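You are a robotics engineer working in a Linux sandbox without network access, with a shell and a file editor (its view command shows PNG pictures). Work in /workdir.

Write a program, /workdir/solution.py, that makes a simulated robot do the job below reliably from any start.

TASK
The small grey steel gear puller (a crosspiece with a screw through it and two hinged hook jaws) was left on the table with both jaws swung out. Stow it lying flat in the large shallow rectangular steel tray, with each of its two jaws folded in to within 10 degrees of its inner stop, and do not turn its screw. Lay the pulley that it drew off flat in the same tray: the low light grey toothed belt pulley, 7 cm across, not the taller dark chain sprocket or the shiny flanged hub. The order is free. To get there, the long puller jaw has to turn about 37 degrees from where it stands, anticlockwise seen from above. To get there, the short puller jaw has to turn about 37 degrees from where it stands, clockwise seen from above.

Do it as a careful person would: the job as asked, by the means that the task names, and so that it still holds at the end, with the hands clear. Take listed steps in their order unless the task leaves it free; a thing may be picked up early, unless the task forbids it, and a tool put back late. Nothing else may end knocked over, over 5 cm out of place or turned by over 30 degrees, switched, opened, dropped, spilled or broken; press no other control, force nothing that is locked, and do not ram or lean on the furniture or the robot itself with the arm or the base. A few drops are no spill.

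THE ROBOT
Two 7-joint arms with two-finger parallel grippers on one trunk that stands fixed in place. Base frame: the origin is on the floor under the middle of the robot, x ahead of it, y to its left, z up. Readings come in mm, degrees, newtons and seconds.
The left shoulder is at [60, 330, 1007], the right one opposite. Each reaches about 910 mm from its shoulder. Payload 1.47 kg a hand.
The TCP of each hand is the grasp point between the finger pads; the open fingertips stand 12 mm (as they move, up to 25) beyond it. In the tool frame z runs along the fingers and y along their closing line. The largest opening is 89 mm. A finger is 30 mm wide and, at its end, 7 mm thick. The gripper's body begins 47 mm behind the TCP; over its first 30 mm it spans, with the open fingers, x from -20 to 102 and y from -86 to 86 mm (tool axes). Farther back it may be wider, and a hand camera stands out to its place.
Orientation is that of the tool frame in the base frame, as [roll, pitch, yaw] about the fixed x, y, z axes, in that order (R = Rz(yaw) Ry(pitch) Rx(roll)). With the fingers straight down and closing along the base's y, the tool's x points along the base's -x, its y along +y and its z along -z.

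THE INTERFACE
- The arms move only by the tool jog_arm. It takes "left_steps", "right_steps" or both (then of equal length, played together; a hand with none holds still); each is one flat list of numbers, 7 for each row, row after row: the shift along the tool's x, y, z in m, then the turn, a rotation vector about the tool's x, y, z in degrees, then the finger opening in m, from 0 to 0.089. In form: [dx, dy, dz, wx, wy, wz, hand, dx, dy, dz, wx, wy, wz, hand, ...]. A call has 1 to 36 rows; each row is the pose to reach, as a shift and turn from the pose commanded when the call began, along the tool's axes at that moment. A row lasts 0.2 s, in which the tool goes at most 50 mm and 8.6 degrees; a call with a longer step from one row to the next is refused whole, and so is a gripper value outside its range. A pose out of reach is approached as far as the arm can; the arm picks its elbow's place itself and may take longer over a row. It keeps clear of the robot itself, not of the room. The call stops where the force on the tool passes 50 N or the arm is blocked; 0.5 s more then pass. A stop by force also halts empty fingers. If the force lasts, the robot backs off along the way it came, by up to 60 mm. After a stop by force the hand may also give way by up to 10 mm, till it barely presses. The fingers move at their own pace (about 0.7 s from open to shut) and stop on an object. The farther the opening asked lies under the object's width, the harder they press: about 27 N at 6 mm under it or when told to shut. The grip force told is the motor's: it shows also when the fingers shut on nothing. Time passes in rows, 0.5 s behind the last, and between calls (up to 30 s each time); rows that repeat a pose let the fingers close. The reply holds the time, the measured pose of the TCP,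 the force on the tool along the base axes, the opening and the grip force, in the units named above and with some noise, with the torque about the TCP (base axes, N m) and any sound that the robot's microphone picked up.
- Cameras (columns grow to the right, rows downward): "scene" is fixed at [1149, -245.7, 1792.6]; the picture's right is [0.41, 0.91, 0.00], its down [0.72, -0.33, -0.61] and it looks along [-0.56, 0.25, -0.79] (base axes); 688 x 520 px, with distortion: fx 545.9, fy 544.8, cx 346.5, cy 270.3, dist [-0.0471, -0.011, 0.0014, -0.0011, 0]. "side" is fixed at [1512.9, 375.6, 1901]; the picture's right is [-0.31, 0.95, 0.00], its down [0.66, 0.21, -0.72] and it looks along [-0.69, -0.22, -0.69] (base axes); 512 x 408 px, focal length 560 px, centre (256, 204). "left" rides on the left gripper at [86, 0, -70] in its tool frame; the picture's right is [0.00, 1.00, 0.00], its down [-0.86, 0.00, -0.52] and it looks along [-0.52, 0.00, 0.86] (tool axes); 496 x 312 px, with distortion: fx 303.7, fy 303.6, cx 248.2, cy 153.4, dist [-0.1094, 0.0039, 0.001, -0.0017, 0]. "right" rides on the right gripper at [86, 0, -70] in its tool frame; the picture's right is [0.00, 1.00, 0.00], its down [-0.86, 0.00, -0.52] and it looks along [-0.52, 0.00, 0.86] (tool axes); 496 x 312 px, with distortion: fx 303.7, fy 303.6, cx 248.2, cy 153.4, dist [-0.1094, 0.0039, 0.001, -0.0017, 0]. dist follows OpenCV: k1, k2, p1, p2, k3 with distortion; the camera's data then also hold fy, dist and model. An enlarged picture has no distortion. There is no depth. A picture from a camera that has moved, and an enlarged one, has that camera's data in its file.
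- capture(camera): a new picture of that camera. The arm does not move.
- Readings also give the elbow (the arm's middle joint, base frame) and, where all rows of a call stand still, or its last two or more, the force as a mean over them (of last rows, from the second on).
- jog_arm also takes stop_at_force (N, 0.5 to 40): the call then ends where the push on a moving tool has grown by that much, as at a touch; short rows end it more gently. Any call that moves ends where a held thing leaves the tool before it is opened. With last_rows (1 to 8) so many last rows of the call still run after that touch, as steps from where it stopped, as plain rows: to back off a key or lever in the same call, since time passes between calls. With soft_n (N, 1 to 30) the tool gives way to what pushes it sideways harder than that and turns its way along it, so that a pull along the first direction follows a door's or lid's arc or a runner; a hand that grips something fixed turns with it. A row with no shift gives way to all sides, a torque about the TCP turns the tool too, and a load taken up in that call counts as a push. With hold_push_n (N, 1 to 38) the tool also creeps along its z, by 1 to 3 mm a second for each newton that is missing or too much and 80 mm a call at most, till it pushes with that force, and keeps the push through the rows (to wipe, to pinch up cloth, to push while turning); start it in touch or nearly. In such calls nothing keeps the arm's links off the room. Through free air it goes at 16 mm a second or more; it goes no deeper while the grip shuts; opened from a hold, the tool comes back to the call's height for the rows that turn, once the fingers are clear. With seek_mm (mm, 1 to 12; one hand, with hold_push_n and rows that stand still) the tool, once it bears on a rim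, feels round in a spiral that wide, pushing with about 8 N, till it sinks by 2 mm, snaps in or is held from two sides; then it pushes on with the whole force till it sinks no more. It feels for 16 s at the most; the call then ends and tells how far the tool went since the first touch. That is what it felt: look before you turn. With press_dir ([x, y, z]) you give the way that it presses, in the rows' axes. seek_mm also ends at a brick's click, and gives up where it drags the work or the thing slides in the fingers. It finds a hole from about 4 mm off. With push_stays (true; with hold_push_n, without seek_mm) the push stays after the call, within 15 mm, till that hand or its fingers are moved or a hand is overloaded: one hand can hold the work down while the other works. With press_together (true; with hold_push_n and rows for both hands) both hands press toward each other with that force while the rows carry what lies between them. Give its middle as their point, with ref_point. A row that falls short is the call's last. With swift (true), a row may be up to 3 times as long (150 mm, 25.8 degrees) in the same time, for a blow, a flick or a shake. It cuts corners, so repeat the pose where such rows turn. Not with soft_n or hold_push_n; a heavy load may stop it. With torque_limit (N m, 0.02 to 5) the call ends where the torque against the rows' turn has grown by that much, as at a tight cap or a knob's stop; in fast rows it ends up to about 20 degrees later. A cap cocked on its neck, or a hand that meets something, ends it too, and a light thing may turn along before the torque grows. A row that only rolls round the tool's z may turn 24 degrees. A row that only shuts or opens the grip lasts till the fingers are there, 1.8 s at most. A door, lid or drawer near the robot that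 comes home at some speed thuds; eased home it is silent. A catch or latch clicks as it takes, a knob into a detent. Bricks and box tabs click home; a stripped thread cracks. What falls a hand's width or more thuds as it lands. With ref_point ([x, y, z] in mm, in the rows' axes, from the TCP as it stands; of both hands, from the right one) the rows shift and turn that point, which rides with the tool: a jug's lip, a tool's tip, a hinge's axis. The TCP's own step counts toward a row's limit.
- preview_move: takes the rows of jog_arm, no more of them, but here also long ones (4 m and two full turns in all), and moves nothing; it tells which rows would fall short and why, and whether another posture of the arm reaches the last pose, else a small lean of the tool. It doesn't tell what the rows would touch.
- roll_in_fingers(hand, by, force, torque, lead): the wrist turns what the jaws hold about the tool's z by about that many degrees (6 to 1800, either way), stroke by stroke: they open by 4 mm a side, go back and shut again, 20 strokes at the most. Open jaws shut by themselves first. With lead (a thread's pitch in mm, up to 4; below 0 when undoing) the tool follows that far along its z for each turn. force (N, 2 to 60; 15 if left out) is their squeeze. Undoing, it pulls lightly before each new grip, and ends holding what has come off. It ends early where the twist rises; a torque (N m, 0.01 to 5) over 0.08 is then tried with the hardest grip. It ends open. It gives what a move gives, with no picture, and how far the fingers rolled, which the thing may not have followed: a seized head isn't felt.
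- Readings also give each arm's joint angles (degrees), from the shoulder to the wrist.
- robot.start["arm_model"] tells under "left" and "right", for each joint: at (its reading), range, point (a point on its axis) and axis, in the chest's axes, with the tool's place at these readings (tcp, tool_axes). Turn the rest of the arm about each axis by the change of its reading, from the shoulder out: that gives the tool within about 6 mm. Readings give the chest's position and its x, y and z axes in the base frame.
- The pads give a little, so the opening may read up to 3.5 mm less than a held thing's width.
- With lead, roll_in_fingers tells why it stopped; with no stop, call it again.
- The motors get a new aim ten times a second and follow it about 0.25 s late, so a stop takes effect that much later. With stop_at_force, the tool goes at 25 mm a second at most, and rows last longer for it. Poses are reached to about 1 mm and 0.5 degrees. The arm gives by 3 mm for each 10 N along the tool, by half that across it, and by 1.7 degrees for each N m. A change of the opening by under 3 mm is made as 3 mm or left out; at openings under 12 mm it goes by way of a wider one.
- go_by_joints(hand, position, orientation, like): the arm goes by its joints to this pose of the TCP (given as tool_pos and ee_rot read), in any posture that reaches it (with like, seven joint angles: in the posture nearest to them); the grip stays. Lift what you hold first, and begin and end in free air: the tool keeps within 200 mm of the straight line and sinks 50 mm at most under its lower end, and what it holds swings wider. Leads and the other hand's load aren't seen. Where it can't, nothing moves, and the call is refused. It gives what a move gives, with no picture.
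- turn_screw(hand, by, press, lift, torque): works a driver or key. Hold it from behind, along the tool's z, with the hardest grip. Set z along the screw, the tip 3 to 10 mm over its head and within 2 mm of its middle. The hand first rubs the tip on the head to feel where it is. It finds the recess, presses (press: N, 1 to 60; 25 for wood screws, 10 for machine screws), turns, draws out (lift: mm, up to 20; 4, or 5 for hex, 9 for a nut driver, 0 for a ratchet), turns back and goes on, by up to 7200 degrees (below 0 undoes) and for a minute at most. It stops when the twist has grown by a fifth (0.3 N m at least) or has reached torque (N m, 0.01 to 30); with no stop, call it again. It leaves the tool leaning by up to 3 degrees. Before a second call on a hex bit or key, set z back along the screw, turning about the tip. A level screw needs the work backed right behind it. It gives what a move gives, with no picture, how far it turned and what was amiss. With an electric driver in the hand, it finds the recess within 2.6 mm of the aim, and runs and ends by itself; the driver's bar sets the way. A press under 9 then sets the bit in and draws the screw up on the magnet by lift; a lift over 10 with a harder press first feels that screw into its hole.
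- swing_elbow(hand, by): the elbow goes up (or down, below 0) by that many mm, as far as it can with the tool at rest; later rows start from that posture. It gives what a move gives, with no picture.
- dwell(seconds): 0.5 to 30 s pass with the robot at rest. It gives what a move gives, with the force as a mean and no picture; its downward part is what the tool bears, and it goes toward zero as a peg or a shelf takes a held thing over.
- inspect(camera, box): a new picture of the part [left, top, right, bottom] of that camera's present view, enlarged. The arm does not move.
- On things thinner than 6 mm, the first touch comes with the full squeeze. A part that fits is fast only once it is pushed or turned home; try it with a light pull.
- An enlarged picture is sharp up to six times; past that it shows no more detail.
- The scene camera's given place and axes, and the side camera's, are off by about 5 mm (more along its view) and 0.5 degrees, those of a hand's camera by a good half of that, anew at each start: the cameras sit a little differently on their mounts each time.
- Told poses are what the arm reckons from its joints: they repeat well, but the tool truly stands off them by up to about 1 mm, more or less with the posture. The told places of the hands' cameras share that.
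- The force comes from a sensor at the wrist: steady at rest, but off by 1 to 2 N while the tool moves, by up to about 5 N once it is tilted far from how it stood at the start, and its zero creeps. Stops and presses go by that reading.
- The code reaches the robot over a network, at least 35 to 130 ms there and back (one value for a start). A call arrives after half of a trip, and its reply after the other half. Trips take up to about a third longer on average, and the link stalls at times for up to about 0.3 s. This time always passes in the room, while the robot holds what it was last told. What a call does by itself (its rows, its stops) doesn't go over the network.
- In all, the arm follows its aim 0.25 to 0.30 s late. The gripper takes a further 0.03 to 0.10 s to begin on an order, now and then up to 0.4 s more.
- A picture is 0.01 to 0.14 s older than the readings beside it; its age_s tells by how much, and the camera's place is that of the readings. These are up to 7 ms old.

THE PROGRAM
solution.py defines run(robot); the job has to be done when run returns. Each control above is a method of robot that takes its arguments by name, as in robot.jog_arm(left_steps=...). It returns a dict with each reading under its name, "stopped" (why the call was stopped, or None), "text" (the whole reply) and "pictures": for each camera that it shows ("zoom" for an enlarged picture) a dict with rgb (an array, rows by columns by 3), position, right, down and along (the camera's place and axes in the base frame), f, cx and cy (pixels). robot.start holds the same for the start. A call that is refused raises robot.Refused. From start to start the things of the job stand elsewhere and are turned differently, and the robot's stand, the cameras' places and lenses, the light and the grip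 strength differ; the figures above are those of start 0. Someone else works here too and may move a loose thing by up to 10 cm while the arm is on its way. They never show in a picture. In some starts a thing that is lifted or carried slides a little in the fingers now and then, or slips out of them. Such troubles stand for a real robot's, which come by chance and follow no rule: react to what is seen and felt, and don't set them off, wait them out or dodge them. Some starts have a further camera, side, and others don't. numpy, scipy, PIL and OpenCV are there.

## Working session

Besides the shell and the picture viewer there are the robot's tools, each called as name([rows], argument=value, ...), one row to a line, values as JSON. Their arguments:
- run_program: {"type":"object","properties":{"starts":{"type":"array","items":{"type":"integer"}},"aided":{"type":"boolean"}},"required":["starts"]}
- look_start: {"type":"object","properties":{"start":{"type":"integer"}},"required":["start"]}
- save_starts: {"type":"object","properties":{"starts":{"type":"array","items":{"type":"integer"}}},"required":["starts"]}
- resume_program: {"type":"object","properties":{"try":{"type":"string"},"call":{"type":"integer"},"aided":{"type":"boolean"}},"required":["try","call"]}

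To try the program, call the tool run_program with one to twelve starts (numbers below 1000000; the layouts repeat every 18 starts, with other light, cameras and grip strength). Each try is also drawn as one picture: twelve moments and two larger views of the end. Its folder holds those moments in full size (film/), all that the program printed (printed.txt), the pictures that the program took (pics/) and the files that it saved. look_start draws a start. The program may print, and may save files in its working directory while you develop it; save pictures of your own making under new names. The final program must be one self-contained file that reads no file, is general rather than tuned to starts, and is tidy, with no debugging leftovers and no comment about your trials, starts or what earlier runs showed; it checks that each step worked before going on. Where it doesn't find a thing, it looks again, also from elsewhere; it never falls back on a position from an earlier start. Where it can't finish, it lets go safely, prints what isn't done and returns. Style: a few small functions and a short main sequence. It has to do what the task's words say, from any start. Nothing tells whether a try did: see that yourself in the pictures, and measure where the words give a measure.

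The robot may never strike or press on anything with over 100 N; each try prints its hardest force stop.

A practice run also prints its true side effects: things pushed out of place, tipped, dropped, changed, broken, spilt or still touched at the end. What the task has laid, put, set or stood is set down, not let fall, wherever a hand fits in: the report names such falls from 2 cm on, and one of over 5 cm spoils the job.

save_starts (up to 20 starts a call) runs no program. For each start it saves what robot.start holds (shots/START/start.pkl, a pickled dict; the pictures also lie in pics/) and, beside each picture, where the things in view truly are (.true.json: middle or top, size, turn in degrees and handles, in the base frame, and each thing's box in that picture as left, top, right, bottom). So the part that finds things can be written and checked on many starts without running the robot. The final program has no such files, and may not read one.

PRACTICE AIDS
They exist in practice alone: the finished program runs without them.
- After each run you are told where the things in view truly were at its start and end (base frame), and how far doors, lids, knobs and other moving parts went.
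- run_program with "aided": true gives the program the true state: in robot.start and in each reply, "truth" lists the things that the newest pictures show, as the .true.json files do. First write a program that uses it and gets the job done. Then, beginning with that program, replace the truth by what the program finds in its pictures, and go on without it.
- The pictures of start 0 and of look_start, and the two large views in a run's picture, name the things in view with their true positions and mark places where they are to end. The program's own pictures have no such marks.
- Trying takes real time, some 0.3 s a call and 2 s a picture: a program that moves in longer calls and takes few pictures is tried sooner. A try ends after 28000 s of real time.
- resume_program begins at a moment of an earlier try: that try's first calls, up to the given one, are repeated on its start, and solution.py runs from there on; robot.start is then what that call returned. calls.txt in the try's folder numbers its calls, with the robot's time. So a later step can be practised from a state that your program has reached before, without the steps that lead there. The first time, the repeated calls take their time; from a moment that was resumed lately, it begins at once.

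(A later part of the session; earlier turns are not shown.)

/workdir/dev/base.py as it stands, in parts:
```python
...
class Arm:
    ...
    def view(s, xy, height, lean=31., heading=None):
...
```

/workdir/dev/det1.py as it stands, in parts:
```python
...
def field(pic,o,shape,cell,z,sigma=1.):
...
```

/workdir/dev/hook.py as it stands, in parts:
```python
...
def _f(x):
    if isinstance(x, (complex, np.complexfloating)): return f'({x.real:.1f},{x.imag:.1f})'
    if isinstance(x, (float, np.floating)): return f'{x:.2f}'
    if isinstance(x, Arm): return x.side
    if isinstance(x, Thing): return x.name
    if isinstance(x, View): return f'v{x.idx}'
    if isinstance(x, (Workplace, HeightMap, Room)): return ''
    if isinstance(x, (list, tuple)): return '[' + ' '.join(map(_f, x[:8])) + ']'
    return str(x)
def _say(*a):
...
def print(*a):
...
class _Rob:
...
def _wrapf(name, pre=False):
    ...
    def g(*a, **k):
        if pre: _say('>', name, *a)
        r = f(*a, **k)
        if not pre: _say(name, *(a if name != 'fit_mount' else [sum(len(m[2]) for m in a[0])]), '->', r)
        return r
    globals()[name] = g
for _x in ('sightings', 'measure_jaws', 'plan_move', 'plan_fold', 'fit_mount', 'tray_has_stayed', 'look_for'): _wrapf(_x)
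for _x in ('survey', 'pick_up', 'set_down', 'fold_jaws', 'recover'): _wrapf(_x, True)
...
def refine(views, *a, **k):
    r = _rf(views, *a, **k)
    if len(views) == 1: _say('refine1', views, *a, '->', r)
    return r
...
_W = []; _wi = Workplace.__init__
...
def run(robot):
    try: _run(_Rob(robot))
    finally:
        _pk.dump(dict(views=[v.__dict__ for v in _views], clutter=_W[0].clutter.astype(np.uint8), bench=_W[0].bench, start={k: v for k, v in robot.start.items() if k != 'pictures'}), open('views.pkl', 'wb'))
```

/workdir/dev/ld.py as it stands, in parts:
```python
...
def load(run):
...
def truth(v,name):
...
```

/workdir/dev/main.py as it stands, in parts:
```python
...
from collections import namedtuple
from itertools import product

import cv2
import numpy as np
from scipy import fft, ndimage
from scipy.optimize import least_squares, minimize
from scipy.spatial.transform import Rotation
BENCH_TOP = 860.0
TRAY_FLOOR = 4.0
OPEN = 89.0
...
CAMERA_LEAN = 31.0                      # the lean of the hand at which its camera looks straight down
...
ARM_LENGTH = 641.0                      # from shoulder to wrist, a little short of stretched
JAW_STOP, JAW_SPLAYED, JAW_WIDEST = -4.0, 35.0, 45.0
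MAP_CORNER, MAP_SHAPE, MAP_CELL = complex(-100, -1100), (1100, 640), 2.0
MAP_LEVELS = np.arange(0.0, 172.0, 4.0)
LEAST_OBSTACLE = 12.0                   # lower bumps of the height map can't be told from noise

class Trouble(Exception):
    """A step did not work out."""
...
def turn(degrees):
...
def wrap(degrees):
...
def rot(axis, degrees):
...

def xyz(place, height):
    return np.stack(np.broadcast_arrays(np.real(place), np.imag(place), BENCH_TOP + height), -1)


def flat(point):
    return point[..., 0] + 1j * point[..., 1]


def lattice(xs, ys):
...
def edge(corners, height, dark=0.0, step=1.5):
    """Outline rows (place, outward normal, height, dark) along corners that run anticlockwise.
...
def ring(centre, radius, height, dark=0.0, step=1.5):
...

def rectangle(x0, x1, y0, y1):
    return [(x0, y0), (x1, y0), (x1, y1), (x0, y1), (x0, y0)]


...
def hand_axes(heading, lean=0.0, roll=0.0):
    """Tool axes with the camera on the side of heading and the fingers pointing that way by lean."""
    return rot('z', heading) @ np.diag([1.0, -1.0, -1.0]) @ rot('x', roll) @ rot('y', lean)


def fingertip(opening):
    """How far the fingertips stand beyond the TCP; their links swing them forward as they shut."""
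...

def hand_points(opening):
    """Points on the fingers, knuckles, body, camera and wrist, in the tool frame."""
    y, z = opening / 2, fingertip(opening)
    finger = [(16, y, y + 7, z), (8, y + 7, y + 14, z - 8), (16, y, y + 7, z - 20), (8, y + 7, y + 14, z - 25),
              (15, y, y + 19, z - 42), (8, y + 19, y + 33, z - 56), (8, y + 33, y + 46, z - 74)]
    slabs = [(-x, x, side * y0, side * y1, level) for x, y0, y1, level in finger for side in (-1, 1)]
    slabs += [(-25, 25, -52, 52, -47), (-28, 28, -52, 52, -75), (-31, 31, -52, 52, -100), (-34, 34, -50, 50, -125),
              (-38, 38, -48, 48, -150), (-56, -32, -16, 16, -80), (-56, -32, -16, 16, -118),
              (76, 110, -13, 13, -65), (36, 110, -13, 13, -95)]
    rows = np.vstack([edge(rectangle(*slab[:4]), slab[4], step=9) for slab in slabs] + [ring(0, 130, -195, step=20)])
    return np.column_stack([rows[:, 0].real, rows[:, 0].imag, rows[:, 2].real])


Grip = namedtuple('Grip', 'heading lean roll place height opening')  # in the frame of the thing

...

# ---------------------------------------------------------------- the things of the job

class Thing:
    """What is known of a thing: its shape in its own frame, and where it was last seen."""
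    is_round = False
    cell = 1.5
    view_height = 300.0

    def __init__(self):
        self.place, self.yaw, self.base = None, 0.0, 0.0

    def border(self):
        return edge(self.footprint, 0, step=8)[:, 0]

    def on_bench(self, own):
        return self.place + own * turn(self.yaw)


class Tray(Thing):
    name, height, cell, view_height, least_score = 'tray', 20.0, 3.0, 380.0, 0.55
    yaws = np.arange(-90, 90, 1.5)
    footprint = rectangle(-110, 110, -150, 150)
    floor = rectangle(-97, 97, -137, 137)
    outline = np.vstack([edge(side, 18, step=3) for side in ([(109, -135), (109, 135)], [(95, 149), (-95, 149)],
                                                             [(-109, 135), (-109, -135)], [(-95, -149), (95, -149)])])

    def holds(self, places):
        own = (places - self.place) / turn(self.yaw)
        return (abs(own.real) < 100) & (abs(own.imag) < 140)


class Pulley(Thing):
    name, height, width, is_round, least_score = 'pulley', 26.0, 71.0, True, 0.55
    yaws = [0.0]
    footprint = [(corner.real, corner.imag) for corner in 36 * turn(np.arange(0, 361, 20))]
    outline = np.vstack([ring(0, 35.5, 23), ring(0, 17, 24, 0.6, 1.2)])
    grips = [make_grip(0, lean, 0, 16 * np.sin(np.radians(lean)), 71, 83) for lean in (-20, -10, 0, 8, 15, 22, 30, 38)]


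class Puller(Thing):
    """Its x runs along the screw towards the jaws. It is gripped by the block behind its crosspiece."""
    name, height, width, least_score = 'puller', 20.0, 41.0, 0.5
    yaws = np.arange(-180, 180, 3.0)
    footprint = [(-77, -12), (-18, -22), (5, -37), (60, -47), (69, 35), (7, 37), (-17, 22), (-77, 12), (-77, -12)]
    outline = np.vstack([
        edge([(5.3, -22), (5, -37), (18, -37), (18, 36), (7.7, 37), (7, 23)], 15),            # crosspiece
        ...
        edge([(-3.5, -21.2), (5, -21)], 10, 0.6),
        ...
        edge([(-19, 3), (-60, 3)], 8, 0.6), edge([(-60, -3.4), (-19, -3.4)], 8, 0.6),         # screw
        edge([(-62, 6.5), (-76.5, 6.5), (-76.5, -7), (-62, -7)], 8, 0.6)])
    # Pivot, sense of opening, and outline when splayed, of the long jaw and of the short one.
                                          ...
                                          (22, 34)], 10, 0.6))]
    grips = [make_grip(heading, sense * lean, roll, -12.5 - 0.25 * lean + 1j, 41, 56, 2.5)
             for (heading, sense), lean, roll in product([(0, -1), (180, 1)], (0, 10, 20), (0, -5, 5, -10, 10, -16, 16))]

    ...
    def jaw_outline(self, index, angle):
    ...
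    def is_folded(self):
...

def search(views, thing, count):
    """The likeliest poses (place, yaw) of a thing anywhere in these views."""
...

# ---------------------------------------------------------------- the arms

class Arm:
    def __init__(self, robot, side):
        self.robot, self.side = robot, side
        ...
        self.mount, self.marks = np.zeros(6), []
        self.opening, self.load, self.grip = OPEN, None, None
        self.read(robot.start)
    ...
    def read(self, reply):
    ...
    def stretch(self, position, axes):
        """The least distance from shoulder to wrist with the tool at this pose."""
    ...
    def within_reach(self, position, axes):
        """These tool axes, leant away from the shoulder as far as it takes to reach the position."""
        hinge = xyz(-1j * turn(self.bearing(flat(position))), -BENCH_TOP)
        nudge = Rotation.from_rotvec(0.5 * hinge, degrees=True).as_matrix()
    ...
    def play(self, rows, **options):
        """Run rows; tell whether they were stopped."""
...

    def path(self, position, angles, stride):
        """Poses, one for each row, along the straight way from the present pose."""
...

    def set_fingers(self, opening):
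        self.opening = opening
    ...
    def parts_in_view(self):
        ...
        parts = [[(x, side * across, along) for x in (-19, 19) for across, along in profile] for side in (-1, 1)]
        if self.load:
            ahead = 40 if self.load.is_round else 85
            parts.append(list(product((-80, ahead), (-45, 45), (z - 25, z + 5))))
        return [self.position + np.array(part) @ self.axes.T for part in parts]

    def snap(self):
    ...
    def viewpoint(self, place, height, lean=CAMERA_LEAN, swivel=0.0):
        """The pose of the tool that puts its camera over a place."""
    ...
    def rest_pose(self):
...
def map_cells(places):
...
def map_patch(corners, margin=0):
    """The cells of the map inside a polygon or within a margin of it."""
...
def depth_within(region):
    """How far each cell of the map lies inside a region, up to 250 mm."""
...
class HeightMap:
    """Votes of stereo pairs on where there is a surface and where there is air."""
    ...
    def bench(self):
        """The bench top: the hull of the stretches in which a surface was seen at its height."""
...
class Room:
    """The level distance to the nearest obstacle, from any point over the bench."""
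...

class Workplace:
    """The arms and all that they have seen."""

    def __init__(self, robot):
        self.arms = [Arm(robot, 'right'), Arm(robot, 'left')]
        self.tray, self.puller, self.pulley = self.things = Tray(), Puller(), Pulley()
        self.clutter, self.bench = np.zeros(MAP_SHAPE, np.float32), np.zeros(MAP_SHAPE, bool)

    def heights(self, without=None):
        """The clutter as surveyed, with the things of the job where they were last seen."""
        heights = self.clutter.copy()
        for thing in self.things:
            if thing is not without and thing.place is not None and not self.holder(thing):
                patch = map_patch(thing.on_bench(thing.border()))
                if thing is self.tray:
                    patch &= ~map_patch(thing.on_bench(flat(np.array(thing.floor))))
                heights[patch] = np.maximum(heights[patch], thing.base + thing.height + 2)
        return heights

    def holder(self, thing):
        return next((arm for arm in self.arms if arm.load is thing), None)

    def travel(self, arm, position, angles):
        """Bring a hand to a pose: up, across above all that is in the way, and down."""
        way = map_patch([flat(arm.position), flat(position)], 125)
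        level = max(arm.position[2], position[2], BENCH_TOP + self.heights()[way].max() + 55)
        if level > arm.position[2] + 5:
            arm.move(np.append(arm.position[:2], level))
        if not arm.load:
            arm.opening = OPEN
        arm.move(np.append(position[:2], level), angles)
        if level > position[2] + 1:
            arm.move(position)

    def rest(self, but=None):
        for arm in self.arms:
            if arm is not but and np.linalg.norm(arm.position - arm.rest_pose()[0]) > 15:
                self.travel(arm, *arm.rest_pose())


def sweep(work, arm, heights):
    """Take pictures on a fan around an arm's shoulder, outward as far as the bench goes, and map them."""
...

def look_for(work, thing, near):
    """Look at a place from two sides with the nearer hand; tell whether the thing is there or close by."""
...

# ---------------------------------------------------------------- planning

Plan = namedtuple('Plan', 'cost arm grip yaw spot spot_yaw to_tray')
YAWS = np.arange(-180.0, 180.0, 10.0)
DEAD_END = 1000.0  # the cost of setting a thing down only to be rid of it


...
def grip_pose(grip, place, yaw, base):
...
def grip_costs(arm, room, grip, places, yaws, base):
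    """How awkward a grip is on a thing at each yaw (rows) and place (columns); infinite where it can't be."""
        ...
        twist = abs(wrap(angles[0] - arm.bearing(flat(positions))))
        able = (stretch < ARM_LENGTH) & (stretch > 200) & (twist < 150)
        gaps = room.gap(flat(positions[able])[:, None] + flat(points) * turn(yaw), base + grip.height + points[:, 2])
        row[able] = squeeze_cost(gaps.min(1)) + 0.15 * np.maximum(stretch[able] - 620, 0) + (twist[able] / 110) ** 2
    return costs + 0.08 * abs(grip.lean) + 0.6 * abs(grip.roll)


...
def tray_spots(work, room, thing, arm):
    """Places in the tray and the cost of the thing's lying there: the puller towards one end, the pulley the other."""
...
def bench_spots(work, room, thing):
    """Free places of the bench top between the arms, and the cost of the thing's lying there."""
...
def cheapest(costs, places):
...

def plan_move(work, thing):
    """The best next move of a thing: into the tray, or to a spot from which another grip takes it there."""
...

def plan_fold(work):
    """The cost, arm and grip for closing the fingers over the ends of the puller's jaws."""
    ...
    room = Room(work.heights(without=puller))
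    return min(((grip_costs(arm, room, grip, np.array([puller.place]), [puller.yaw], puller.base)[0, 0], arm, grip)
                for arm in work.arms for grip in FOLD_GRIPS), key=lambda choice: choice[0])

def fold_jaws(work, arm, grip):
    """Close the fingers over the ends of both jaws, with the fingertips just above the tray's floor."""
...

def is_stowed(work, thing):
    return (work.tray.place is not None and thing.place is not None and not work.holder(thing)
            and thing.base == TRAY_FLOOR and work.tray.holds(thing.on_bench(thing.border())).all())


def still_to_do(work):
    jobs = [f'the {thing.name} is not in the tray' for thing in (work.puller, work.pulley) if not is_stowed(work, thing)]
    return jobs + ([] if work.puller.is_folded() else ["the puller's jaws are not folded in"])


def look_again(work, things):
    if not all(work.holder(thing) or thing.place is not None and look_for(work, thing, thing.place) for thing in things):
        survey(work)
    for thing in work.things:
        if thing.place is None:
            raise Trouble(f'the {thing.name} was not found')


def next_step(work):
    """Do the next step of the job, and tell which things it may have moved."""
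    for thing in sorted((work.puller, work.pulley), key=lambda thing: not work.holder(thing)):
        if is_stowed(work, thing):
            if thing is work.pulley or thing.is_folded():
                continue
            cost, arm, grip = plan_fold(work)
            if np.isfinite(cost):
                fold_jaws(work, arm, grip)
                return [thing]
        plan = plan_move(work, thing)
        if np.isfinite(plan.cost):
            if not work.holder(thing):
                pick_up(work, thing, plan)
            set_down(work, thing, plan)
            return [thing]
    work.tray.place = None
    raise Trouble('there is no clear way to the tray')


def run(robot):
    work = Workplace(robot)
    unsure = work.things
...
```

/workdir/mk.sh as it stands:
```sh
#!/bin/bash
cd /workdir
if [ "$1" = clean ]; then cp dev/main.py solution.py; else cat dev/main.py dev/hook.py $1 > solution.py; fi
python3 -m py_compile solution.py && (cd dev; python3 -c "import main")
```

View /workdir/v/a2.png

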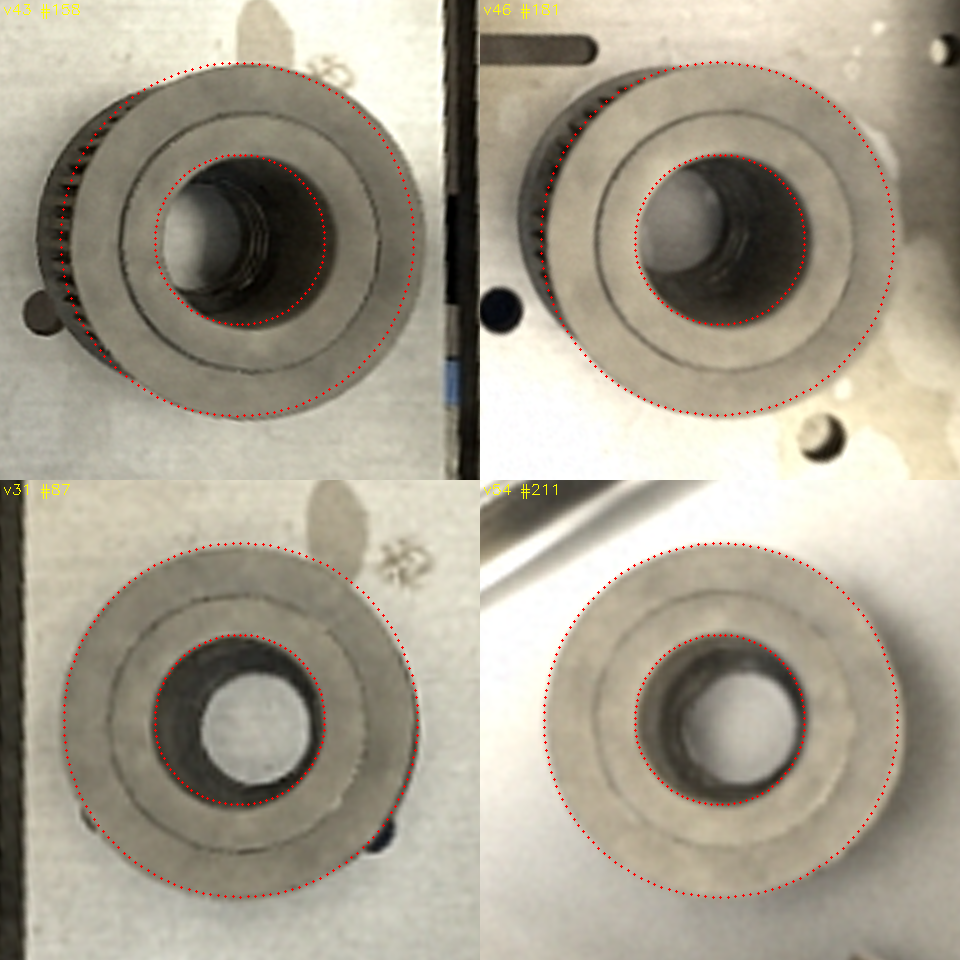

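```bash
cd /workdir && cp dev/main.py dev/main_v1.py && python3 - <<'EOF'
s=open('dev/main.py').read()
def rep(a,b,n=1):
    global s
    assert s.count(a)==n,(a,s.count(a))
    s=s.replace(a,b)
def between(a,b,new):
    global s
    i=s.index(a); j=s.index(b,i) if b else len(s)
    s=s[:i]+new+s[j:]
rep("from itertools import product\n","from functools import lru_cache\nfrom itertools import product\n")
rep("from scipy import fft, ndimage\n","from scipy import ndimage\nfrom scipy.interpolate import interp1d\n")
between("def xyz(","def flat(",'''def attitude(yaw, tilt):
    """The axes of a thing that is turned by yaw and then tilted; tilt is a level rotation vector."""
    return Rotation.from_rotvec(vector(tilt), degrees=True).as_matrix() @ rot('z', yaw)


def vector(place, height=0.0):
    return np.stack(np.broadcast_arrays(np.real(place), np.imag(place), height), -1)


def xyz(place, height):
    return vector(place, BENCH_TOP + height)


''')
rep('''def rectangle(x0''','''def posed(outline, yaw, tilt):
    """The places, normals and heights of an outline that is turned and tilted about its origin."""
    axes = attitude(yaw, tilt)
    points, tangents = vector(outline[:, 0], outline[:, 2].real) @ axes.T, flat(vector(1j * outline[:, 1]) @ axes.T)
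    return flat(points), -1j * tangents / abs(tangents), points[:, 2]


def rectangle(x0''')
rep("hinge = xyz(-1j * turn(self.bearing(flat(position))), -BENCH_TOP)","hinge = vector(-1j * turn(self.bearing(flat(position))))")
rep("np.diag([1.0, -1.0, -1.0]) @ rot('x', roll)","rot('x', 180 + roll)")
rep("def hand_points(","@lru_cache(None)\ndef hand_points(")
rep("    return np.column_stack([rows[:, 0].real, rows[:, 0].imag, rows[:, 2].real])\n","    return vector(rows[:, 0], rows[:, 2].real)\n")
between("Grip = namedtuple","# ---------------------------------------------------------------- the things",'''Grip = namedtuple('Grip', 'heading lean roll place height opening cost')  # in the frame of the thing


def make_grip(heading, lean, roll, tips, width, opening, gap):
    """The grip whose fingertips, shut to width, have their middle at tips and end gap above the ground."""
    axes = hand_axes(heading, lean, roll)
    ahead = axes[:, 2] * fingertip(width)
    lowest_corner = ahead[2] - 15 * abs(axes[2, 0]) - (opening / 2 + 7) * abs(axes[2, 1])
    return Grip(heading, lean, roll, tips - flat(ahead), gap - lowest_corner, opening,
                0.08 * abs(lean) + 0.6 * abs(roll) + 0.2 * gap ** 2)


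def tilted(grip, tilt):
    """The grip, in level axes, that holds a tilted thing just as the given one holds it when it lies flat."""
    axes = attitude(0, tilt)
    point = axes @ vector(grip.place, grip.height)
    heading, roll, lean = Rotation.from_matrix(rot('x', 180) @ axes @ hand_axes(*grip[:3])).as_euler('ZXY', degrees=True)
    cost = grip.cost + 0.2 * abs(roll - grip.roll) if max(abs(roll), abs(lean)) < 48 else np.inf
    return Grip(-heading, lean, roll, flat(point), point[2], grip.opening, cost)


''')
between("class Thing:","    def border(",'''Pose = namedtuple('Pose', 'place yaw base tilt outline')  # base: the height of the origin, in the underside


class Thing:
    """What is known of a thing: its shape in its own frame, and how it lay when last seen."""
    is_round = False
    cell = 1.5
    view_height = 300.0

    def __init__(self):
        self.lay(Pose(None, 0.0, 0.0, 0j, self.outlines[0]))

    def lay(self, pose):
        self.place, self.yaw, self.base, self.tilt, self.outline = self.pose = pose

''')
rep("'tray', 20.0, 3.0, 380.0, 0.55","'tray', 20.0, 3.0, 380.0, 0.62")
between("    outline = np.vstack([edge(side, 18","    def holds(",'''    outlines = [np.vstack([edge(side, 18, step=3) for side in ([(109, -135), (109, 135)], [(95, 149), (-95, 149)],
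                                                               [(-109, 135), (-109, -135)], [(-95, -149), (95, -149)])])]

''')
between("    outline = np.vstack([ring(0, 35.5","class Puller",'''    outlines = [np.vstack([ring(0, 35.2, 25.3), ring(0, bore, 26, 0.6, 1.2)]) for bore in (17, 12.3)]  # its two faces
    grips = [make_grip(0, lean, 0, 16 * np.sin(np.radians(lean)), 71, 83, gap)
             for lean, gap in product((-20, -10, 0, 8, 15, 22, 30, 38), (3, 11))]


''')
rep("""    outline = np.vstack([
        edge([(5.3""","""    outlines = [np.vstack([
        edge([(5.3""")
rep("(-76.5, -7), (-62, -7)], 8, 0.6)])","(-76.5, -7), (-62, -7)], 8, 0.6)])]")
between("    grips = [make_grip(heading, sense","    def __init__(self):\n        super",'''    grips = [make_grip(heading, sense * lean, roll, -12.5 - 0.25 * lean + 1j, 41, 56, gap)
             for (heading, sense), lean in product([(0, -1), (180, 1)], (0, 10, 20))
             for roll, gap in [(0, 8), *product((0, -5, 5, -10, 10, -16, 16), [2.5])]]

''')
between("def search(","# ---------------------------------------------------------------- the arms",'''def search(views, thing, centre, tumbled):
    """Rough poses of a thing within about 120 mm of a place, with their scores: the best for each attitude.

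    A thing that has tumbled may be tilted, and may lie on top of others."""
    size, margin = int(250 / thing.cell), int((abs(thing.border()).max() + thing.height) / thing.cell)
    steps = thing.cell * (np.arange(size + 2 * margin) - margin - size // 2)
    places, lifts = centre + lattice(steps, steps), 14 if tumbled else 2
    tilts = [0j] + [angle * way for angle in (12, 24, 35, 45, 54) for way in ring(0, angle, 0, step=14)[:, 1]] * tumbled
    once, twice = np.zeros((2, 40 if tumbled else 7, *places.shape), np.complex64)
    for k in range(len(once)):
        slopes, seen = map(np.array, zip(*(view.slopes(places, 5.0 * k, 0.7) for view in views)))
        once[k], twice[k] = (field.sum(0) / (seen.sum(0) + 0.5) for field in (slopes, slopes ** 2))

    @lru_cache(None)
    def answers(facing, dark):
        return (100 * (dark * once / facing + (1 - dark) * twice / facing ** 2).real).astype(np.int8)

    found = []
    for outline, yaw, tilt in product(thing.outlines[:1 + tumbled], thing.yaws, tilts):
        base = -posed(edge(thing.footprint, 0, step=100), yaw, tilt)[2].min()
        points, normals, heights = posed(outline[::3], yaw, tilt)
        cells = np.round([(base + heights) / 5, margin + points.imag / thing.cell, margin + points.real / thing.cell])
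        total = np.zeros((lifts, size, size), np.int16)
        for (k, row, column), facing, dark in zip(cells.astype(int).T, np.angle(normals, deg=True), outline[::3, 3].real):
            part = answers(complex(turn(round(facing / 20) % 18 * 20)), float(dark))[max(k, 0):][:lifts]
            total[:len(part)] += part[:, row:row + size, column:column + size]
        lift, row, column = np.unravel_index(total.argmax(), total.shape)
        found.append((total.max() / len(points),
                      Pose(places[margin + row, margin + column], yaw, base + 5 * lift, tilt, outline)))
    return found


def outline_scorer(views, thing, near):
    """A function that tells, from 0 to 1, how well the outline of a pose near that one fits the views."""
    cell, level, half = thing.cell / 3, near.base + near.outline[:, 2].real.mean(), abs(thing.border()).max() + 35
    places = near.place + lattice(np.arange(-half, half, cell), np.arange(-half, half, cell))
    fields = [(view.place, view.height, *view.slopes(places, level, 1.0)) for view in views]

    def score(pose):
        (points, normals, heights), dark = posed(pose.outline, pose.yaw, pose.tilt), pose.outline[:, 3].real
        total = in_sight = 0
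        for eye, eye_height, slope, seen in fields:
            cast = eye + (pose.place + points - eye) * (eye_height - level) / (eye_height - heights - pose.base)
            cells = (cast - places[0, 0]) / cell
            across = ndimage.map_coordinates(slope, [cells.imag, cells.real], order=1) / normals
            total = total + (dark * across + (1 - dark) * across ** 2).real
            in_sight = in_sight + ndimage.map_coordinates(seen, [cells.imag, cells.real], order=0)
        least_in_sight = len(points) * (0.9 if len(views) > 1 else 0.1)
        return (total / np.maximum(in_sight, 1)).sum() / max(np.count_nonzero(in_sight), least_in_sight)
    return score


def refine(views, thing, rough, level=True):
    """The score and pose of a close fit from a rough pose. Unless level, the height and the tilt are fitted too."""
    score = outline_scorer(views, thing, rough)
    free = np.eye(6)[[True, True, not thing.is_round, not level, not level, not level]]

    def pose(change):
        x, y, yaw, base, tilt_x, tilt_y = change @ free
        tilt = complex(tilt_x, tilt_y)
        place = rough.place + complex(x, y) + 1j * np.radians(1) * tilt * rough.outline[:, 2].real.mean()
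        return Pose(place, rough.yaw + yaw, rough.base + base, rough.tilt + tilt, rough.outline)

    change = np.zeros(len(free))
    for size in (1.5, -1.0):
        simplex = change + size * np.eye(len(free) + 1, len(free), -1) * (free @ [1, 1, 1, 2, 3, 3])
        change = minimize(lambda x: -score(pose(x)), change, method='Nelder-Mead',
                          options={'initial_simplex': simplex, 'xatol': 0.1, 'fatol': 1e-3, 'maxfev': 300}).x
    return score(pose(change)), pose(change)


def sightings(views, thing, centres, others, tumbled):
    """The best fits (score, pose) of a thing around these places, best first. others is a height map of other things."""
    found = [fit for centre in centres
             for fit in search([view for view in views if abs(view.place - centre) < 450] or views, thing, centre, tumbled)]
    roughs = []
    for _, pose in sorted(found, key=lambda fit: -fit[0]):
        points, _, heights = posed(pose.outline, pose.yaw, pose.tilt)
        is_other = np.median(pose.base + heights - others[map_cells(pose.place + points)]) < 4
        if not is_other and sum(abs(pose.place - rough.place) < 25 for rough in roughs) < 1 + 2 * tumbled:
            roughs.append(pose)
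        if len(roughs) == 4 + 4 * tumbled:
            break
    fits = [refine(sorted(views, key=lambda view: abs(view.place - rough.place))[:4], thing, rough, level=False)
            for rough in roughs]
    return sorted(fits, key=lambda fit: -fit[0])


def measure_jaws(views, puller):
    score = outline_scorer(views, puller, puller.pose)
    angles = np.arange(JAW_STOP - 2, JAW_WIDEST + 2, 0.5)
    return [max(angles, key=lambda angle: score(puller.pose._replace(outline=puller.jaw_outline(index, angle))))
            for index in (0, 1)]


''')
rep("self.opening, self.load, self.grip = OPEN, None, None","self.opening, self.load = OPEN, None")
rep("class Arm:\n","Load = namedtuple('Load', 'thing underside origin')  # underside: points in the tool frame; origin: the pose it was taken at\n\n\nclass Arm:\n")
between("    def path(self","    def set_fingers(",'''    def path(self, waypoints, stride):
        """Poses, one for each row, from the present pose through waypoints (x, y, z, heading, lean, roll)."""
        waypoints = np.vstack([[*self.position, *self.angles], waypoints])
        marks = np.cumsum([0, *np.linalg.norm(np.diff(waypoints, axis=0) * [1, 1, 1, 4, 4, 4], axis=1) + 1e-3])
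        shares = np.linspace(0, 1, 300)
        points, wanted = np.hsplit(interp1d(marks / marks[-1], waypoints, axis=0)(shares), 2)
        turns = Rotation.from_matrix([self.within_reach(p, hand_axes(*a)) for p, a in zip(points, wanted)])
        offset = (Rotation.from_matrix(self.axes) * turns[0].inv()).as_rotvec()
        turns = Rotation.from_rotvec((1 - shares[:, None]) * offset) * turns
        effort = np.cumsum(np.maximum(np.linalg.norm(np.diff(points, axis=0), axis=1) / stride,
                                      np.degrees((turns[1:] * turns[:-1].inv()).magnitude()) / 7))
        picks = 1 + np.searchsorted(effort, np.arange(0.5, effort[-1] - 0.1, 0.9))
        return [(points[k], turns[k].as_matrix(), wanted[k]) for k in (*picks.tolist(), len(points) - 1)]

    def follow(self, waypoints, touch=None):
        """Go through waypoints. With touch, stop at that force and tell whether it came to that."""
        path = self.path(waypoints, 5 if touch else 30 if self.load else 45)
        for first in range(0, len(path), 30):
            part = path[first:first + 30]
            stopped = self.play([self.row(p, axes, self.opening) for p, axes, _ in part + part[-1:]],
                                **({'stop_at_force': touch} if touch else {}))
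            self.angles = min(part, key=lambda pose: np.linalg.norm(pose[0] - self.position)
                              + 100 * np.linalg.norm(pose[1] - self.axes))[2]
            if self.load and self.width < self.load.thing.width - 8:
                lost, self.load = self.load.thing, None
                lost.lay(lost.pose._replace(place=flat(self.position)))
                raise Trouble(f'the {lost.name} slipped out of the fingers')
            if stopped and touch:
                return True
            if stopped or np.linalg.norm(self.position - part[-1][0]) > 8:
                raise Trouble(f'the {self.side} hand was held up on its way')
        return False

    def waypoint(self, position, angles=None):
        if angles is None:
            return np.array([*position, *self.angles])
        bearing = self.bearing(flat(position))
        return np.array([*position, bearing + wrap(angles[0] - bearing), *angles[1:]])

    def move(self, position, angles=None, touch=None):
        return self.follow([self.waypoint(position, angles)], touch)

''')
between("        if self.load:\n            ahead","        return [self.position + np.array(part)",'''        if self.load:
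            parts.append(np.vstack([1.1 * self.load.underside - [0, 0, rise] for rise in (0, 30)]))
''')
between("class Workplace:","def sweep(",'''class Workplace:
    """The arms and all that they have seen."""

    def __init__(self, robot):
        self.arms = [Arm(robot, 'right'), Arm(robot, 'left')]
        self.tray, self.puller, self.pulley = self.things = Tray(), Puller(), Pulley()
        self.bench = np.zeros(MAP_SHAPE, bool)
        self.clutter = np.zeros(MAP_SHAPE, np.float32)  # the heights of all but the things of the job that were found
        self.others = self.clutter                      # the same, as it was when all three were found

    def heights(self, without=None):
        """The clutter as surveyed, with the things of the job where they were last seen."""
        heights = self.clutter.copy()
        for thing in self.things:
            if thing is not without and thing.place is not None:
                patch = map_patch(thing.on_bench(thing.border()))
                if thing is self.tray:
                    patch &= ~map_patch(thing.on_bench(flat(np.array(thing.floor))))
                heights[patch] = np.maximum(heights[patch], thing.top() + 2)
        return heights

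    def travel(self, arm, position, angles):
        """Bring an empty hand to a pose: up, across above all that is in the way, and down."""
        way = map_patch([flat(arm.position), flat(position)], 125)
        level = max(arm.position[2], position[2], BENCH_TOP + self.heights()[way].max() + 55)
        if level > arm.position[2] + 5:
            arm.move(np.append(arm.position[:2], level))
        arm.opening = OPEN
        arm.move(np.append(position[:2], level), angles)
        if level > position[2] + 1:
            arm.move(position)

    def carry(self, arm, position, angles):
        """Bring a load over a place, keeping low, over the bench, and off tall things as far as may be."""
        ground = ndimage.maximum_filter(self.heights(without=arm.load.thing), 17)
        hazard = 10 + ndimage.maximum_filter(ground, 21) + 2 * np.maximum(80.0 - depth_within(self.bench), 0)
        sagging = arm.load.underside + 0.4 * abs(arm.load.underside[:, :1]) * [0, 0, 1]
        points = np.vstack([hand_points(arm.load.thing.width), sagging])
        poses = np.linspace(arm.waypoint(arm.position), arm.waypoint(position, angles), 60)
        axes = [hand_axes(*pose[3:]) for pose in poses]

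        def cost(places):
            strain = [max(arm.stretch(xyz(place, 120), turned) - ARM_LENGTH, 0) for place, turned in zip(places, axes)]
            return (hazard[map_cells(places)] + 2 * np.array(strain)).mean() * abs(np.diff(places)).sum()

        bow = 1j * flat(position - arm.position) * np.sin(np.linspace(0, np.pi, len(poses)))
        places = min((flat(poses) + share * bow for share in np.arange(-0.3, 0.31, 0.05)), key=cost)
        needed = np.zeros(len(places))
        for k, _ in product(range(len(places)), range(3)):
            body = points @ arm.within_reach(xyz(places[k], needed[k]), axes[k]).T
            needed[k] = max(needed[k], (ground[map_cells(places[k] + flat(body))] - body[:, 2]).max() + 18)
        poses[:, :3] = xyz(places, (needed - 0.7 * abs(places[:, None] - places)).max(1))
        if poses[0, 2] > arm.position[2]:
            arm.move(poses[0, :3])
        arm.follow(poses[1:])

    def rest(self, but=None):
        for arm in self.arms:
            if arm is not but and np.linalg.norm(arm.position - arm.rest_pose()[0]) > 15:
                self.travel(arm, *arm.rest_pose())


''')
rep('''    def on_bench(self, own):
        return self.place + own * turn(self.yaw)
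''','''    def top(self):
        return self.base + self.height + abs(self.border()).max() * np.sin(np.radians(abs(self.tilt)))

    def on_bench(self, own):
        return self.place + own * turn(self.yaw)
''')
between("def look_for(","# ---------------------------------------------------------------- planning",'''def look_at(work, place, height, asides):
    """Pictures of a place by the nearer hand, from points that lie outward (real) or aside (imaginary) of it."""
    arm = min(work.arms, key=lambda arm: abs(place - flat(arm.shoulder)) - 200 * arm.mount.any())
    work.rest(but=arm)
    distance, outward = abs(place - flat(arm.shoulder)), turn(arm.bearing(place))
    radius = np.clip(distance - 20, 460, 770)
    lean = CAMERA_LEAN + np.clip(np.degrees(np.arctan2(distance - 20 - radius, height)), -30, 20)
    views = []
    for aside in asides:
        work.travel(arm, *arm.viewpoint(flat(arm.shoulder) + (radius + aside) * outward, height, lean))
        views.append(arm.snap())
    return views


def look_for(work, thing, near, again=True):
    """Look at a place from two sides, or from four if need be; tell whether the thing is there or close by."""
    views = look_at(work, near, thing.view_height, (-45j, 45j))
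    fits = sightings(views, thing, [near], work.others, tumbled=False)
    if thing is not work.tray and not (fits and fits[0][0] > thing.least_score and abs(fits[0][1].tilt) < LEAST_TILT):
        views += look_at(work, near, thing.view_height, (45, -45))
        fits = sightings(views, thing, [near], work.others, tumbled=work.others.any())
    if not fits:
        return False
    score, pose = fits[0]
    if again and abs(pose.place - near) > 45 and score > 0.75 * thing.least_score:
        return look_for(work, thing, pose.place, again=False)
    if score < thing.least_score:
        return False
    in_tray = thing is not work.tray and work.tray.place is not None and work.tray.holds(pose.place)
    ground = TRAY_FLOOR if in_tray else 0.0
    if thing is work.tray or pose.base < ground + 7 and abs(pose.tilt) < LEAST_TILT:
        _, pose = refine(views, thing, pose._replace(base=ground, tilt=0j))
    thing.lay(pose)
    if thing is work.puller:
        thing.jaws = measure_jaws(views, thing)
    return True


def survey(work):
    """Map the bench afresh and find the things of the job on it."""
    heights = HeightMap()
    views = [view for arm in work.arms for view in sweep(work, arm, heights)]
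    work.clutter, work.bench = heights.heights(), heights.bench()
    centres = [centre for centre in lattice(range(120, 1100, 240), range(-960, 961, 240)).ravel()
               if work.bench[map_patch([centre, centre], 130)].any()]
    for thing in work.things:
        thing.place = None
        for tumbled in (False, True)[:1 + (work.others.any() and thing is not work.tray)]:
            for score, pose in sightings(views, thing, centres, work.others, tumbled):
                if thing.place is None and score > 0.75 * thing.least_score and look_for(work, thing, pose.place):
                    for border in (pose.place + thing.border() * turn(pose.yaw), thing.on_bench(thing.border())):
                        work.clutter[map_patch(border, 12) & (work.clutter <= thing.top() + 10)] = 0
                        if thing is work.tray:
                            work.clutter[map_patch(border, 4)] = 0
                        if tumbled:
                            work.clutter[map_patch(border, 30)] = work.others[map_patch(border, 30)]
            if thing.place is not None:
                break
    if all(thing.place is not None for thing in work.things):
        work.others = work.clutter


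''')
rep("LEAST_OBSTACLE = 12.0 ","LEAST_TILT = 7.0                        # a thing that seems less tilted lies flat\nLEAST_OBSTACLE = 12.0 ")
rep("DEAD_END = 1000.0  # the cost of setting a thing down only to be rid of it\n","")
rep("""        able = (stretch < ARM_LENGTH) & (stretch > 200) & (twist < 150)
""","""        able = (stretch < ARM_LENGTH) & (stretch > 200) & (twist < 150) & (base + grip.height + points[:, 2].min() > 0)
""")
rep("    return costs + 0.08 * abs(grip.lean) + 0.6 * abs(grip.roll)\n","    return costs + grip.cost\n")
between("def plan_move(","def plan_fold(",'''def taking_cost(arm, room, grip, thing, yaw, shifts=np.zeros(1)):
    return grip_costs(arm, room, tilted(grip, thing.tilt / turn(yaw)), thing.place + shifts, [yaw], thing.base)[0]


def plan_move(work, thing):
    """The best next move of a thing: into the tray, or to a spot from which another grip takes it there."""
    room = Room(work.heights(without=thing))
    yaws = np.arange(-180.0, 180.0, 4.0) if thing.is_round else [thing.yaw]
    spots, lying = bench_spots(work, room, thing)
    plans, halfway, onward = [], [], np.full(lying.shape, np.inf)
    for arm in work.arms:
        goals, stowed = tray_spots(work, room, thing, arm)
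        for grip in thing.grips:
            taking, yaw = min((taking_cost(arm, room, grip, thing, yaw)[0], yaw) for yaw in yaws)
            stowing, *goal = cheapest(stowed + grip_costs(arm, room, grip, goals, YAWS, TRAY_FLOOR), goals)
            plans.append(Plan(taking + stowing, arm, grip, yaw, *goal, True))
            at_spots = grip_costs(arm, room, grip, spots, YAWS, 0.0)
            halfway.append((taking + at_spots, arm, grip, yaw))
            onward = np.minimum(onward, (at_spots.min(0) if thing.is_round else at_spots) + stowing)
    for costs, arm, grip, yaw in halfway:
        cost, *spot = cheapest(costs + lying + onward, spots)
        plans.append(Plan(cost, arm, grip, yaw, *spot, False))
    return min(plans, key=lambda plan: plan.cost)


def way_out(work, plan):
    """The small level shift that takes the puller's screw clear of its neighbours, which would turn it as it rises."""
    puller = work.puller
    room = Room(work.heights(without=puller))
    shifts = np.append(0, np.outer([5, 9], turn(np.arange(0, 360, 15))))
    head, border = (room.gap(puller.on_bench(own) + shifts[:, None]).min(1) for own in (puller.head, puller.border()))
    costs = taking_cost(plan.arm, room, plan.grip, puller, plan.yaw, shifts) + 0.1 * abs(shifts)
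    return shifts[(costs - 2 * np.minimum(head, 26) - np.minimum(border, 12)).argmin()]


PLANFOLD
# ---------------------------------------------------------------- handling

def above(position, height):
    return position + [0, 0, height]


def check_place(arm, thing, tolerance):
    """See from close by that a thing still lies where it did, and tell its pose as seen from there."""
    score, pose = refine([arm.snap()], thing, thing.pose)
    if score < 0.35 or abs(pose.place - thing.place) > tolerance:
        raise Trouble(f'the {thing.name} is no longer where it was')
    return pose


def reach_down(work, arm, thing, grip, yaw):
    """Bring the open fingers down around a thing."""
    work.rest(but=arm)
    grip, upward = tilted(grip, thing.tilt / turn(yaw)), 30 * attitude(0, thing.tilt)[:, 2]
    position, angles = grip_pose(grip, thing.place, yaw, thing.base)
    work.travel(arm, above(position + upward, 60), angles)
    seen = check_place(arm, thing, 6)
    position, angles = grip_pose(grip, seen.place, yaw + seen.yaw - thing.yaw, thing.base)
    arm.opening = grip.opening
    touched = arm.move(position + upward, angles, touch=7) or arm.move(position, touch=7)
    if touched and arm.position[2] > position[2] + 4:
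        raise Trouble(f'the hand met something on its way down to the {thing.name}')
    check_place(arm, thing, 7)
    return position


def pick_up(work, thing, plan):
    arm, grip = plan.arm, plan.grip
    shift = way_out(work, plan) if thing is work.puller else 0
    position = reach_down(work, arm, thing, grip, plan.yaw)
    arm.set_fingers(thing.width + 2)
    arm.set_fingers(thing.width - 14)
    if abs(arm.width - thing.width + 1) > 6:
        arm.set_fingers(grip.opening)
        raise Trouble(f'the fingers did not close on the {thing.name} as they should')
    underside = vector(thing.border() - grip.place, -grip.height) @ hand_axes(*grip[:3])
    arm.load = Load(thing, underside, (position + vector(shift), arm.angles))
    if shift:
        arm.move(position + vector(shift, 2), touch=10)
    arm.move(position + vector(shift, 12))


def let_go(arm):
    opening, arm.load = min(arm.load.thing.width + 14, OPEN), None
    arm.set_fingers(opening)
    arm.move(above(arm.position, 50))


def set_down(work, thing, plan):
    """Carry the thing to its spot, lower it until it rests there, and let go."""
    arm, base = plan.arm, TRAY_FLOOR if plan.to_tray else 0.0
    position, angles = grip_pose(plan.grip, plan.spot, plan.spot_yaw, base)
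    work.carry(arm, position, angles)
    if plan.to_tray:
        check_place(arm, work.tray, 12)
    if not arm.move(above(position, -12), touch=6):
        raise Trouble(f'the {thing.name} found nothing to rest on')
    if arm.position[2] > position[2] + 4:
        arm.move(above(position, -12), touch=10)  # rights a thing that has tilted in the fingers
    if arm.position[2] > position[2] + 14:
        raise Trouble(f'the {thing.name} met something on its way down')
    thing.lay(Pose(plan.spot, plan.spot_yaw, base, 0j, thing.outline))
    let_go(arm)


def free_hands(work):
    """Put what a hand still holds back where it was taken from."""
    for arm in work.arms:
        if arm.load:
            position, angles = arm.load.origin
            work.carry(arm, position, angles)
            arm.move(above(position, -12), touch=6)
            let_go(arm)


''')
i=s.index("def plan_fold("); j=s.index("def fold_jaws(")
pf=s[i:j]; s=s[:i]+s[j:]
pf=pf.replace("grip_costs(arm, room, grip, np.array([puller.place]), [puller.yaw], puller.base)[0, 0]","taking_cost(arm, room, grip, puller, puller.yaw)[0]")
rep("PLANFOLD\n",pf)
between("def is_stowed(",None,'''def is_stowed(work, thing):
    return (work.tray.place is not None and thing.place is not None and thing.base == TRAY_FLOOR and not thing.tilt
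            and work.tray.holds(thing.on_bench(thing.border())).all())


def still_to_do(work):
    jobs = [f'the {thing.name} is not in the tray' for thing in (work.puller, work.pulley) if not is_stowed(work, thing)]
    return jobs + ([] if work.puller.is_folded() else ["the puller's jaws are not folded in"])


def look_again(work, things):
    if not all(thing.place is not None and look_for(work, thing, thing.place) for thing in things):
        survey(work)
    for thing in work.things:
        if thing.place is None:
            raise Trouble(f'the {thing.name} was not found')


def next_step(work):
    """Do the next step of the job, and tell which things it may have moved."""
    for thing in (work.puller, work.pulley):
        if is_stowed(work, thing):
            if thing is work.pulley or thing.is_folded():
                continue
            cost, arm, grip = plan_fold(work)
            if np.isfinite(cost):
                fold_jaws(work, arm, grip)
                return [thing]
        plan = plan_move(work, thing)
        if np.isfinite(plan.cost):
            pick_up(work, thing, plan)
            set_down(work, thing, plan)
            return [thing]
    work.tray.place = None
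    raise Trouble('there is no clear way to the tray')


def run(robot):
    work = Workplace(robot)
    unsure = work.things
    for _ in range(14):
        try:
            free_hands(work)
            look_again(work, unsure)
            if still_to_do(work):
                unsure = next_step(work)
            elif unsure is work.things:
                break
            else:
                unsure = work.things
        except (Trouble, robot.Refused) as trouble:
            print('Looking again:', trouble)
            unsure = work.things
            if 'no clear way' in str(trouble) or 'not found' in str(trouble): break
    free_hands(work)
    work.rest()
    for job in still_to_do(work):
        print('Not done:', job)
''')
open('dev/main.py','w').write(s)

h=open('dev/hook.py').read()
h=h.replace("    if isinstance(x, Arm): return x.side\n","    if isinstance(x, Pose): return f'<{_f(x.place)} y{x.yaw:.1f} b{x.base:.1f} t({x.tilt.real:.0f},{x.tilt.imag:.0f}) n{len(x.outline)}>'\n    if isinstance(x, Grip): return f'g({x.heading:.0f} l{x.lean:.0f} r{x.roll:.0f} h{x.height:.0f})'\n    if isinstance(x, np.ndarray) and x.size > 8: return ''\n    if isinstance(x, Arm): return x.side\n")
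h=h.replace("'tray_has_stayed'","'way_out'").replace("if len(views) == 1: _say('refine1', views, *a, '->', r)","if len(views) == 1: _say('refine1', views, a[0], r[0], r[1].place - a[1].place, r[1].yaw - a[1].yaw)")
h=h.replace("*(a if name != 'fit_mount' else [sum(len(m[2]) for m in a[0])])","*([sum(len(m[2]) for m in a[0])] if name == 'fit_mount' else [a[0][-1], len(a[0]), a[1], 'T' * bool(k.get('tumbled', a[-1] is True))] if name == 'sightings' else [] if name in ('way_out', 'measure_jaws') else a)")
h=h.replace("if pre: _say('>', name, *a)","if pre: _say('>', name, *a[1:2])")
h=h.replace("clutter=_W[0].clutter.astype(np.uint8),","clutter=_W[0].clutter.astype(np.uint8), others=_W[0].others.astype(np.uint8),")
open('dev/hook.py','w').write(h)
EOF
./mk.sh && cd dev && cat > t1.py <<'EOF'
from ld import *
import time
def P(f): 
    s,p=f; return f'{s:.2f} ({p.place.real:.1f},{p.place.imag:.1f}) y{p.yaw:.1f} b{p.base:.1f} t({p.tilt.real:.1f},{p.tilt.imag:.1f})'
if __name__=='__main__':
  for run,n in (('008_start7',34),('008_start13',27)):
    d=load(run); V=d['views']; Z=np.zeros(MAP_SHAPE,np.float32)
    centres = [c for c in lattice(range(120, 1100, 240), range(-960, 961, 240)).ravel() if d['bench'][map_patch([c, c], 130)].any()]
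    for k,T in enumerate((Tray(),Puller(),Pulley())):
        t=time.time(); f=sightings(V[:n],T,centres,Z,False); tr=truth(V[n+6],T.name)
        print(run,T.name,tr,len(centres),f'{time.time()-t:.0f}s',P(f[0]),[round(x[0],2) for x in f[1:]])
        for tumbled in (False,True)[:1+(k>0 and run[-1]=='3')]:
            t=time.time(); f=sightings(V[n+2*k:n+2*k+2],T,[tr[0]],Z,tumbled)
            print('      local',tumbled,f'{time.time()-t:.0f}s',P(f[0]),[round(x[0],2) for x in f[1:]])
EOF
/usr/bin/time -v python3 t1.py 2>&1 | grep -v '^\s[A-Z][a-z]* [^r]' | head -30
```

```text
bash: line 664: /usr/bin/time: No such file or directory
```

```bash
cd /workdir/dev && echo "
  import resource; print(resource.getrusage(resource.RUSAGE_SELF).ru_maxrss/1e3,'MB')" >> t1.py && python3 t1.py
```

```text
008_start7 tray ((801+279j), 53.0, 0.0, 0) 9 8s 0.76 (800.9,283.0) y52.5 b4.1 t(-2.0,1.5) [0.53, 0.5, 0.41]
      local False 1s 0.85 (801.5,278.0) y53.1 b-1.6 t(0.8,0.3) [0.43, 0.38, 0.3]
008_start7 puller ((452+537j), 18.0, 0.0, 0) 9 18s 0.37 (658.7,634.5) y48.2 b-2.0 t(-4.4,2.1) [0.37, 0.3, 0.24]
      local False 1s 0.70 (449.9,535.7) y18.1 b0.0 t(-1.8,5.8) [0.36, 0.29, 0.22]
008_start7 pulley ((371+441j), -31.0, 0.0, 0) 9 11s 0.39 (566.5,426.6) y0.0 b2.5 t(-1.9,20.0) [0.25, 0.19, 0.19]
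      local False 0s 0.81 (370.6,440.5) y0.0 b-1.3 t(-0.4,0.5) []
008_start13 tray ((574-320j), -57.0, 0.0, 0) 19 13s 0.85 (575.3,-318.9) y-57.1 b0.6 t(0.2,2.9) [0.55, 0.52, 0.47]
      local False 1s 0.86 (577.3,-317.9) y-56.6 b0.5 t(-0.6,0.4) [0.53, 0.45, 0.42]
008_start13 puller ((582+115j), -84.0, 0.0, 1) 19 27s 0.61 (582.2,115.0) y-83.8 b-0.0 t(-0.7,-0.5) [0.42, 0.39, 0.38]
      local False 1s 0.64 (582.4,115.8) y-83.7 b1.2 t(2.4,-2.6) [0.34, 0.34, 0.24]
      local True 127s 0.64 (582.4,115.8) y-83.7 b1.2 t(2.4,-2.6) [0.64, 0.64, 0.41, 0.34, 0.34, 0.34, 0.32]
008_start13 pulley ((690+116j), -90.0, 0.0, 0) 19 12s 0.74 (689.8,116.6) y0.0 b-1.2 t(0.5,0.7) [0.22, 0.21, 0.19]
      local False 0s 0.77 (690.2,115.6) y0.0 b-0.7 t(-3.1,-0.4) []
      local True 3s 0.77 (690.4,115.7) y0.0 b-0.7 t(-3.0,-0.8) [0.77, 0.76, 0.47, 0.44, 0.4, 0.4, 0.32]
570.848 MB
```

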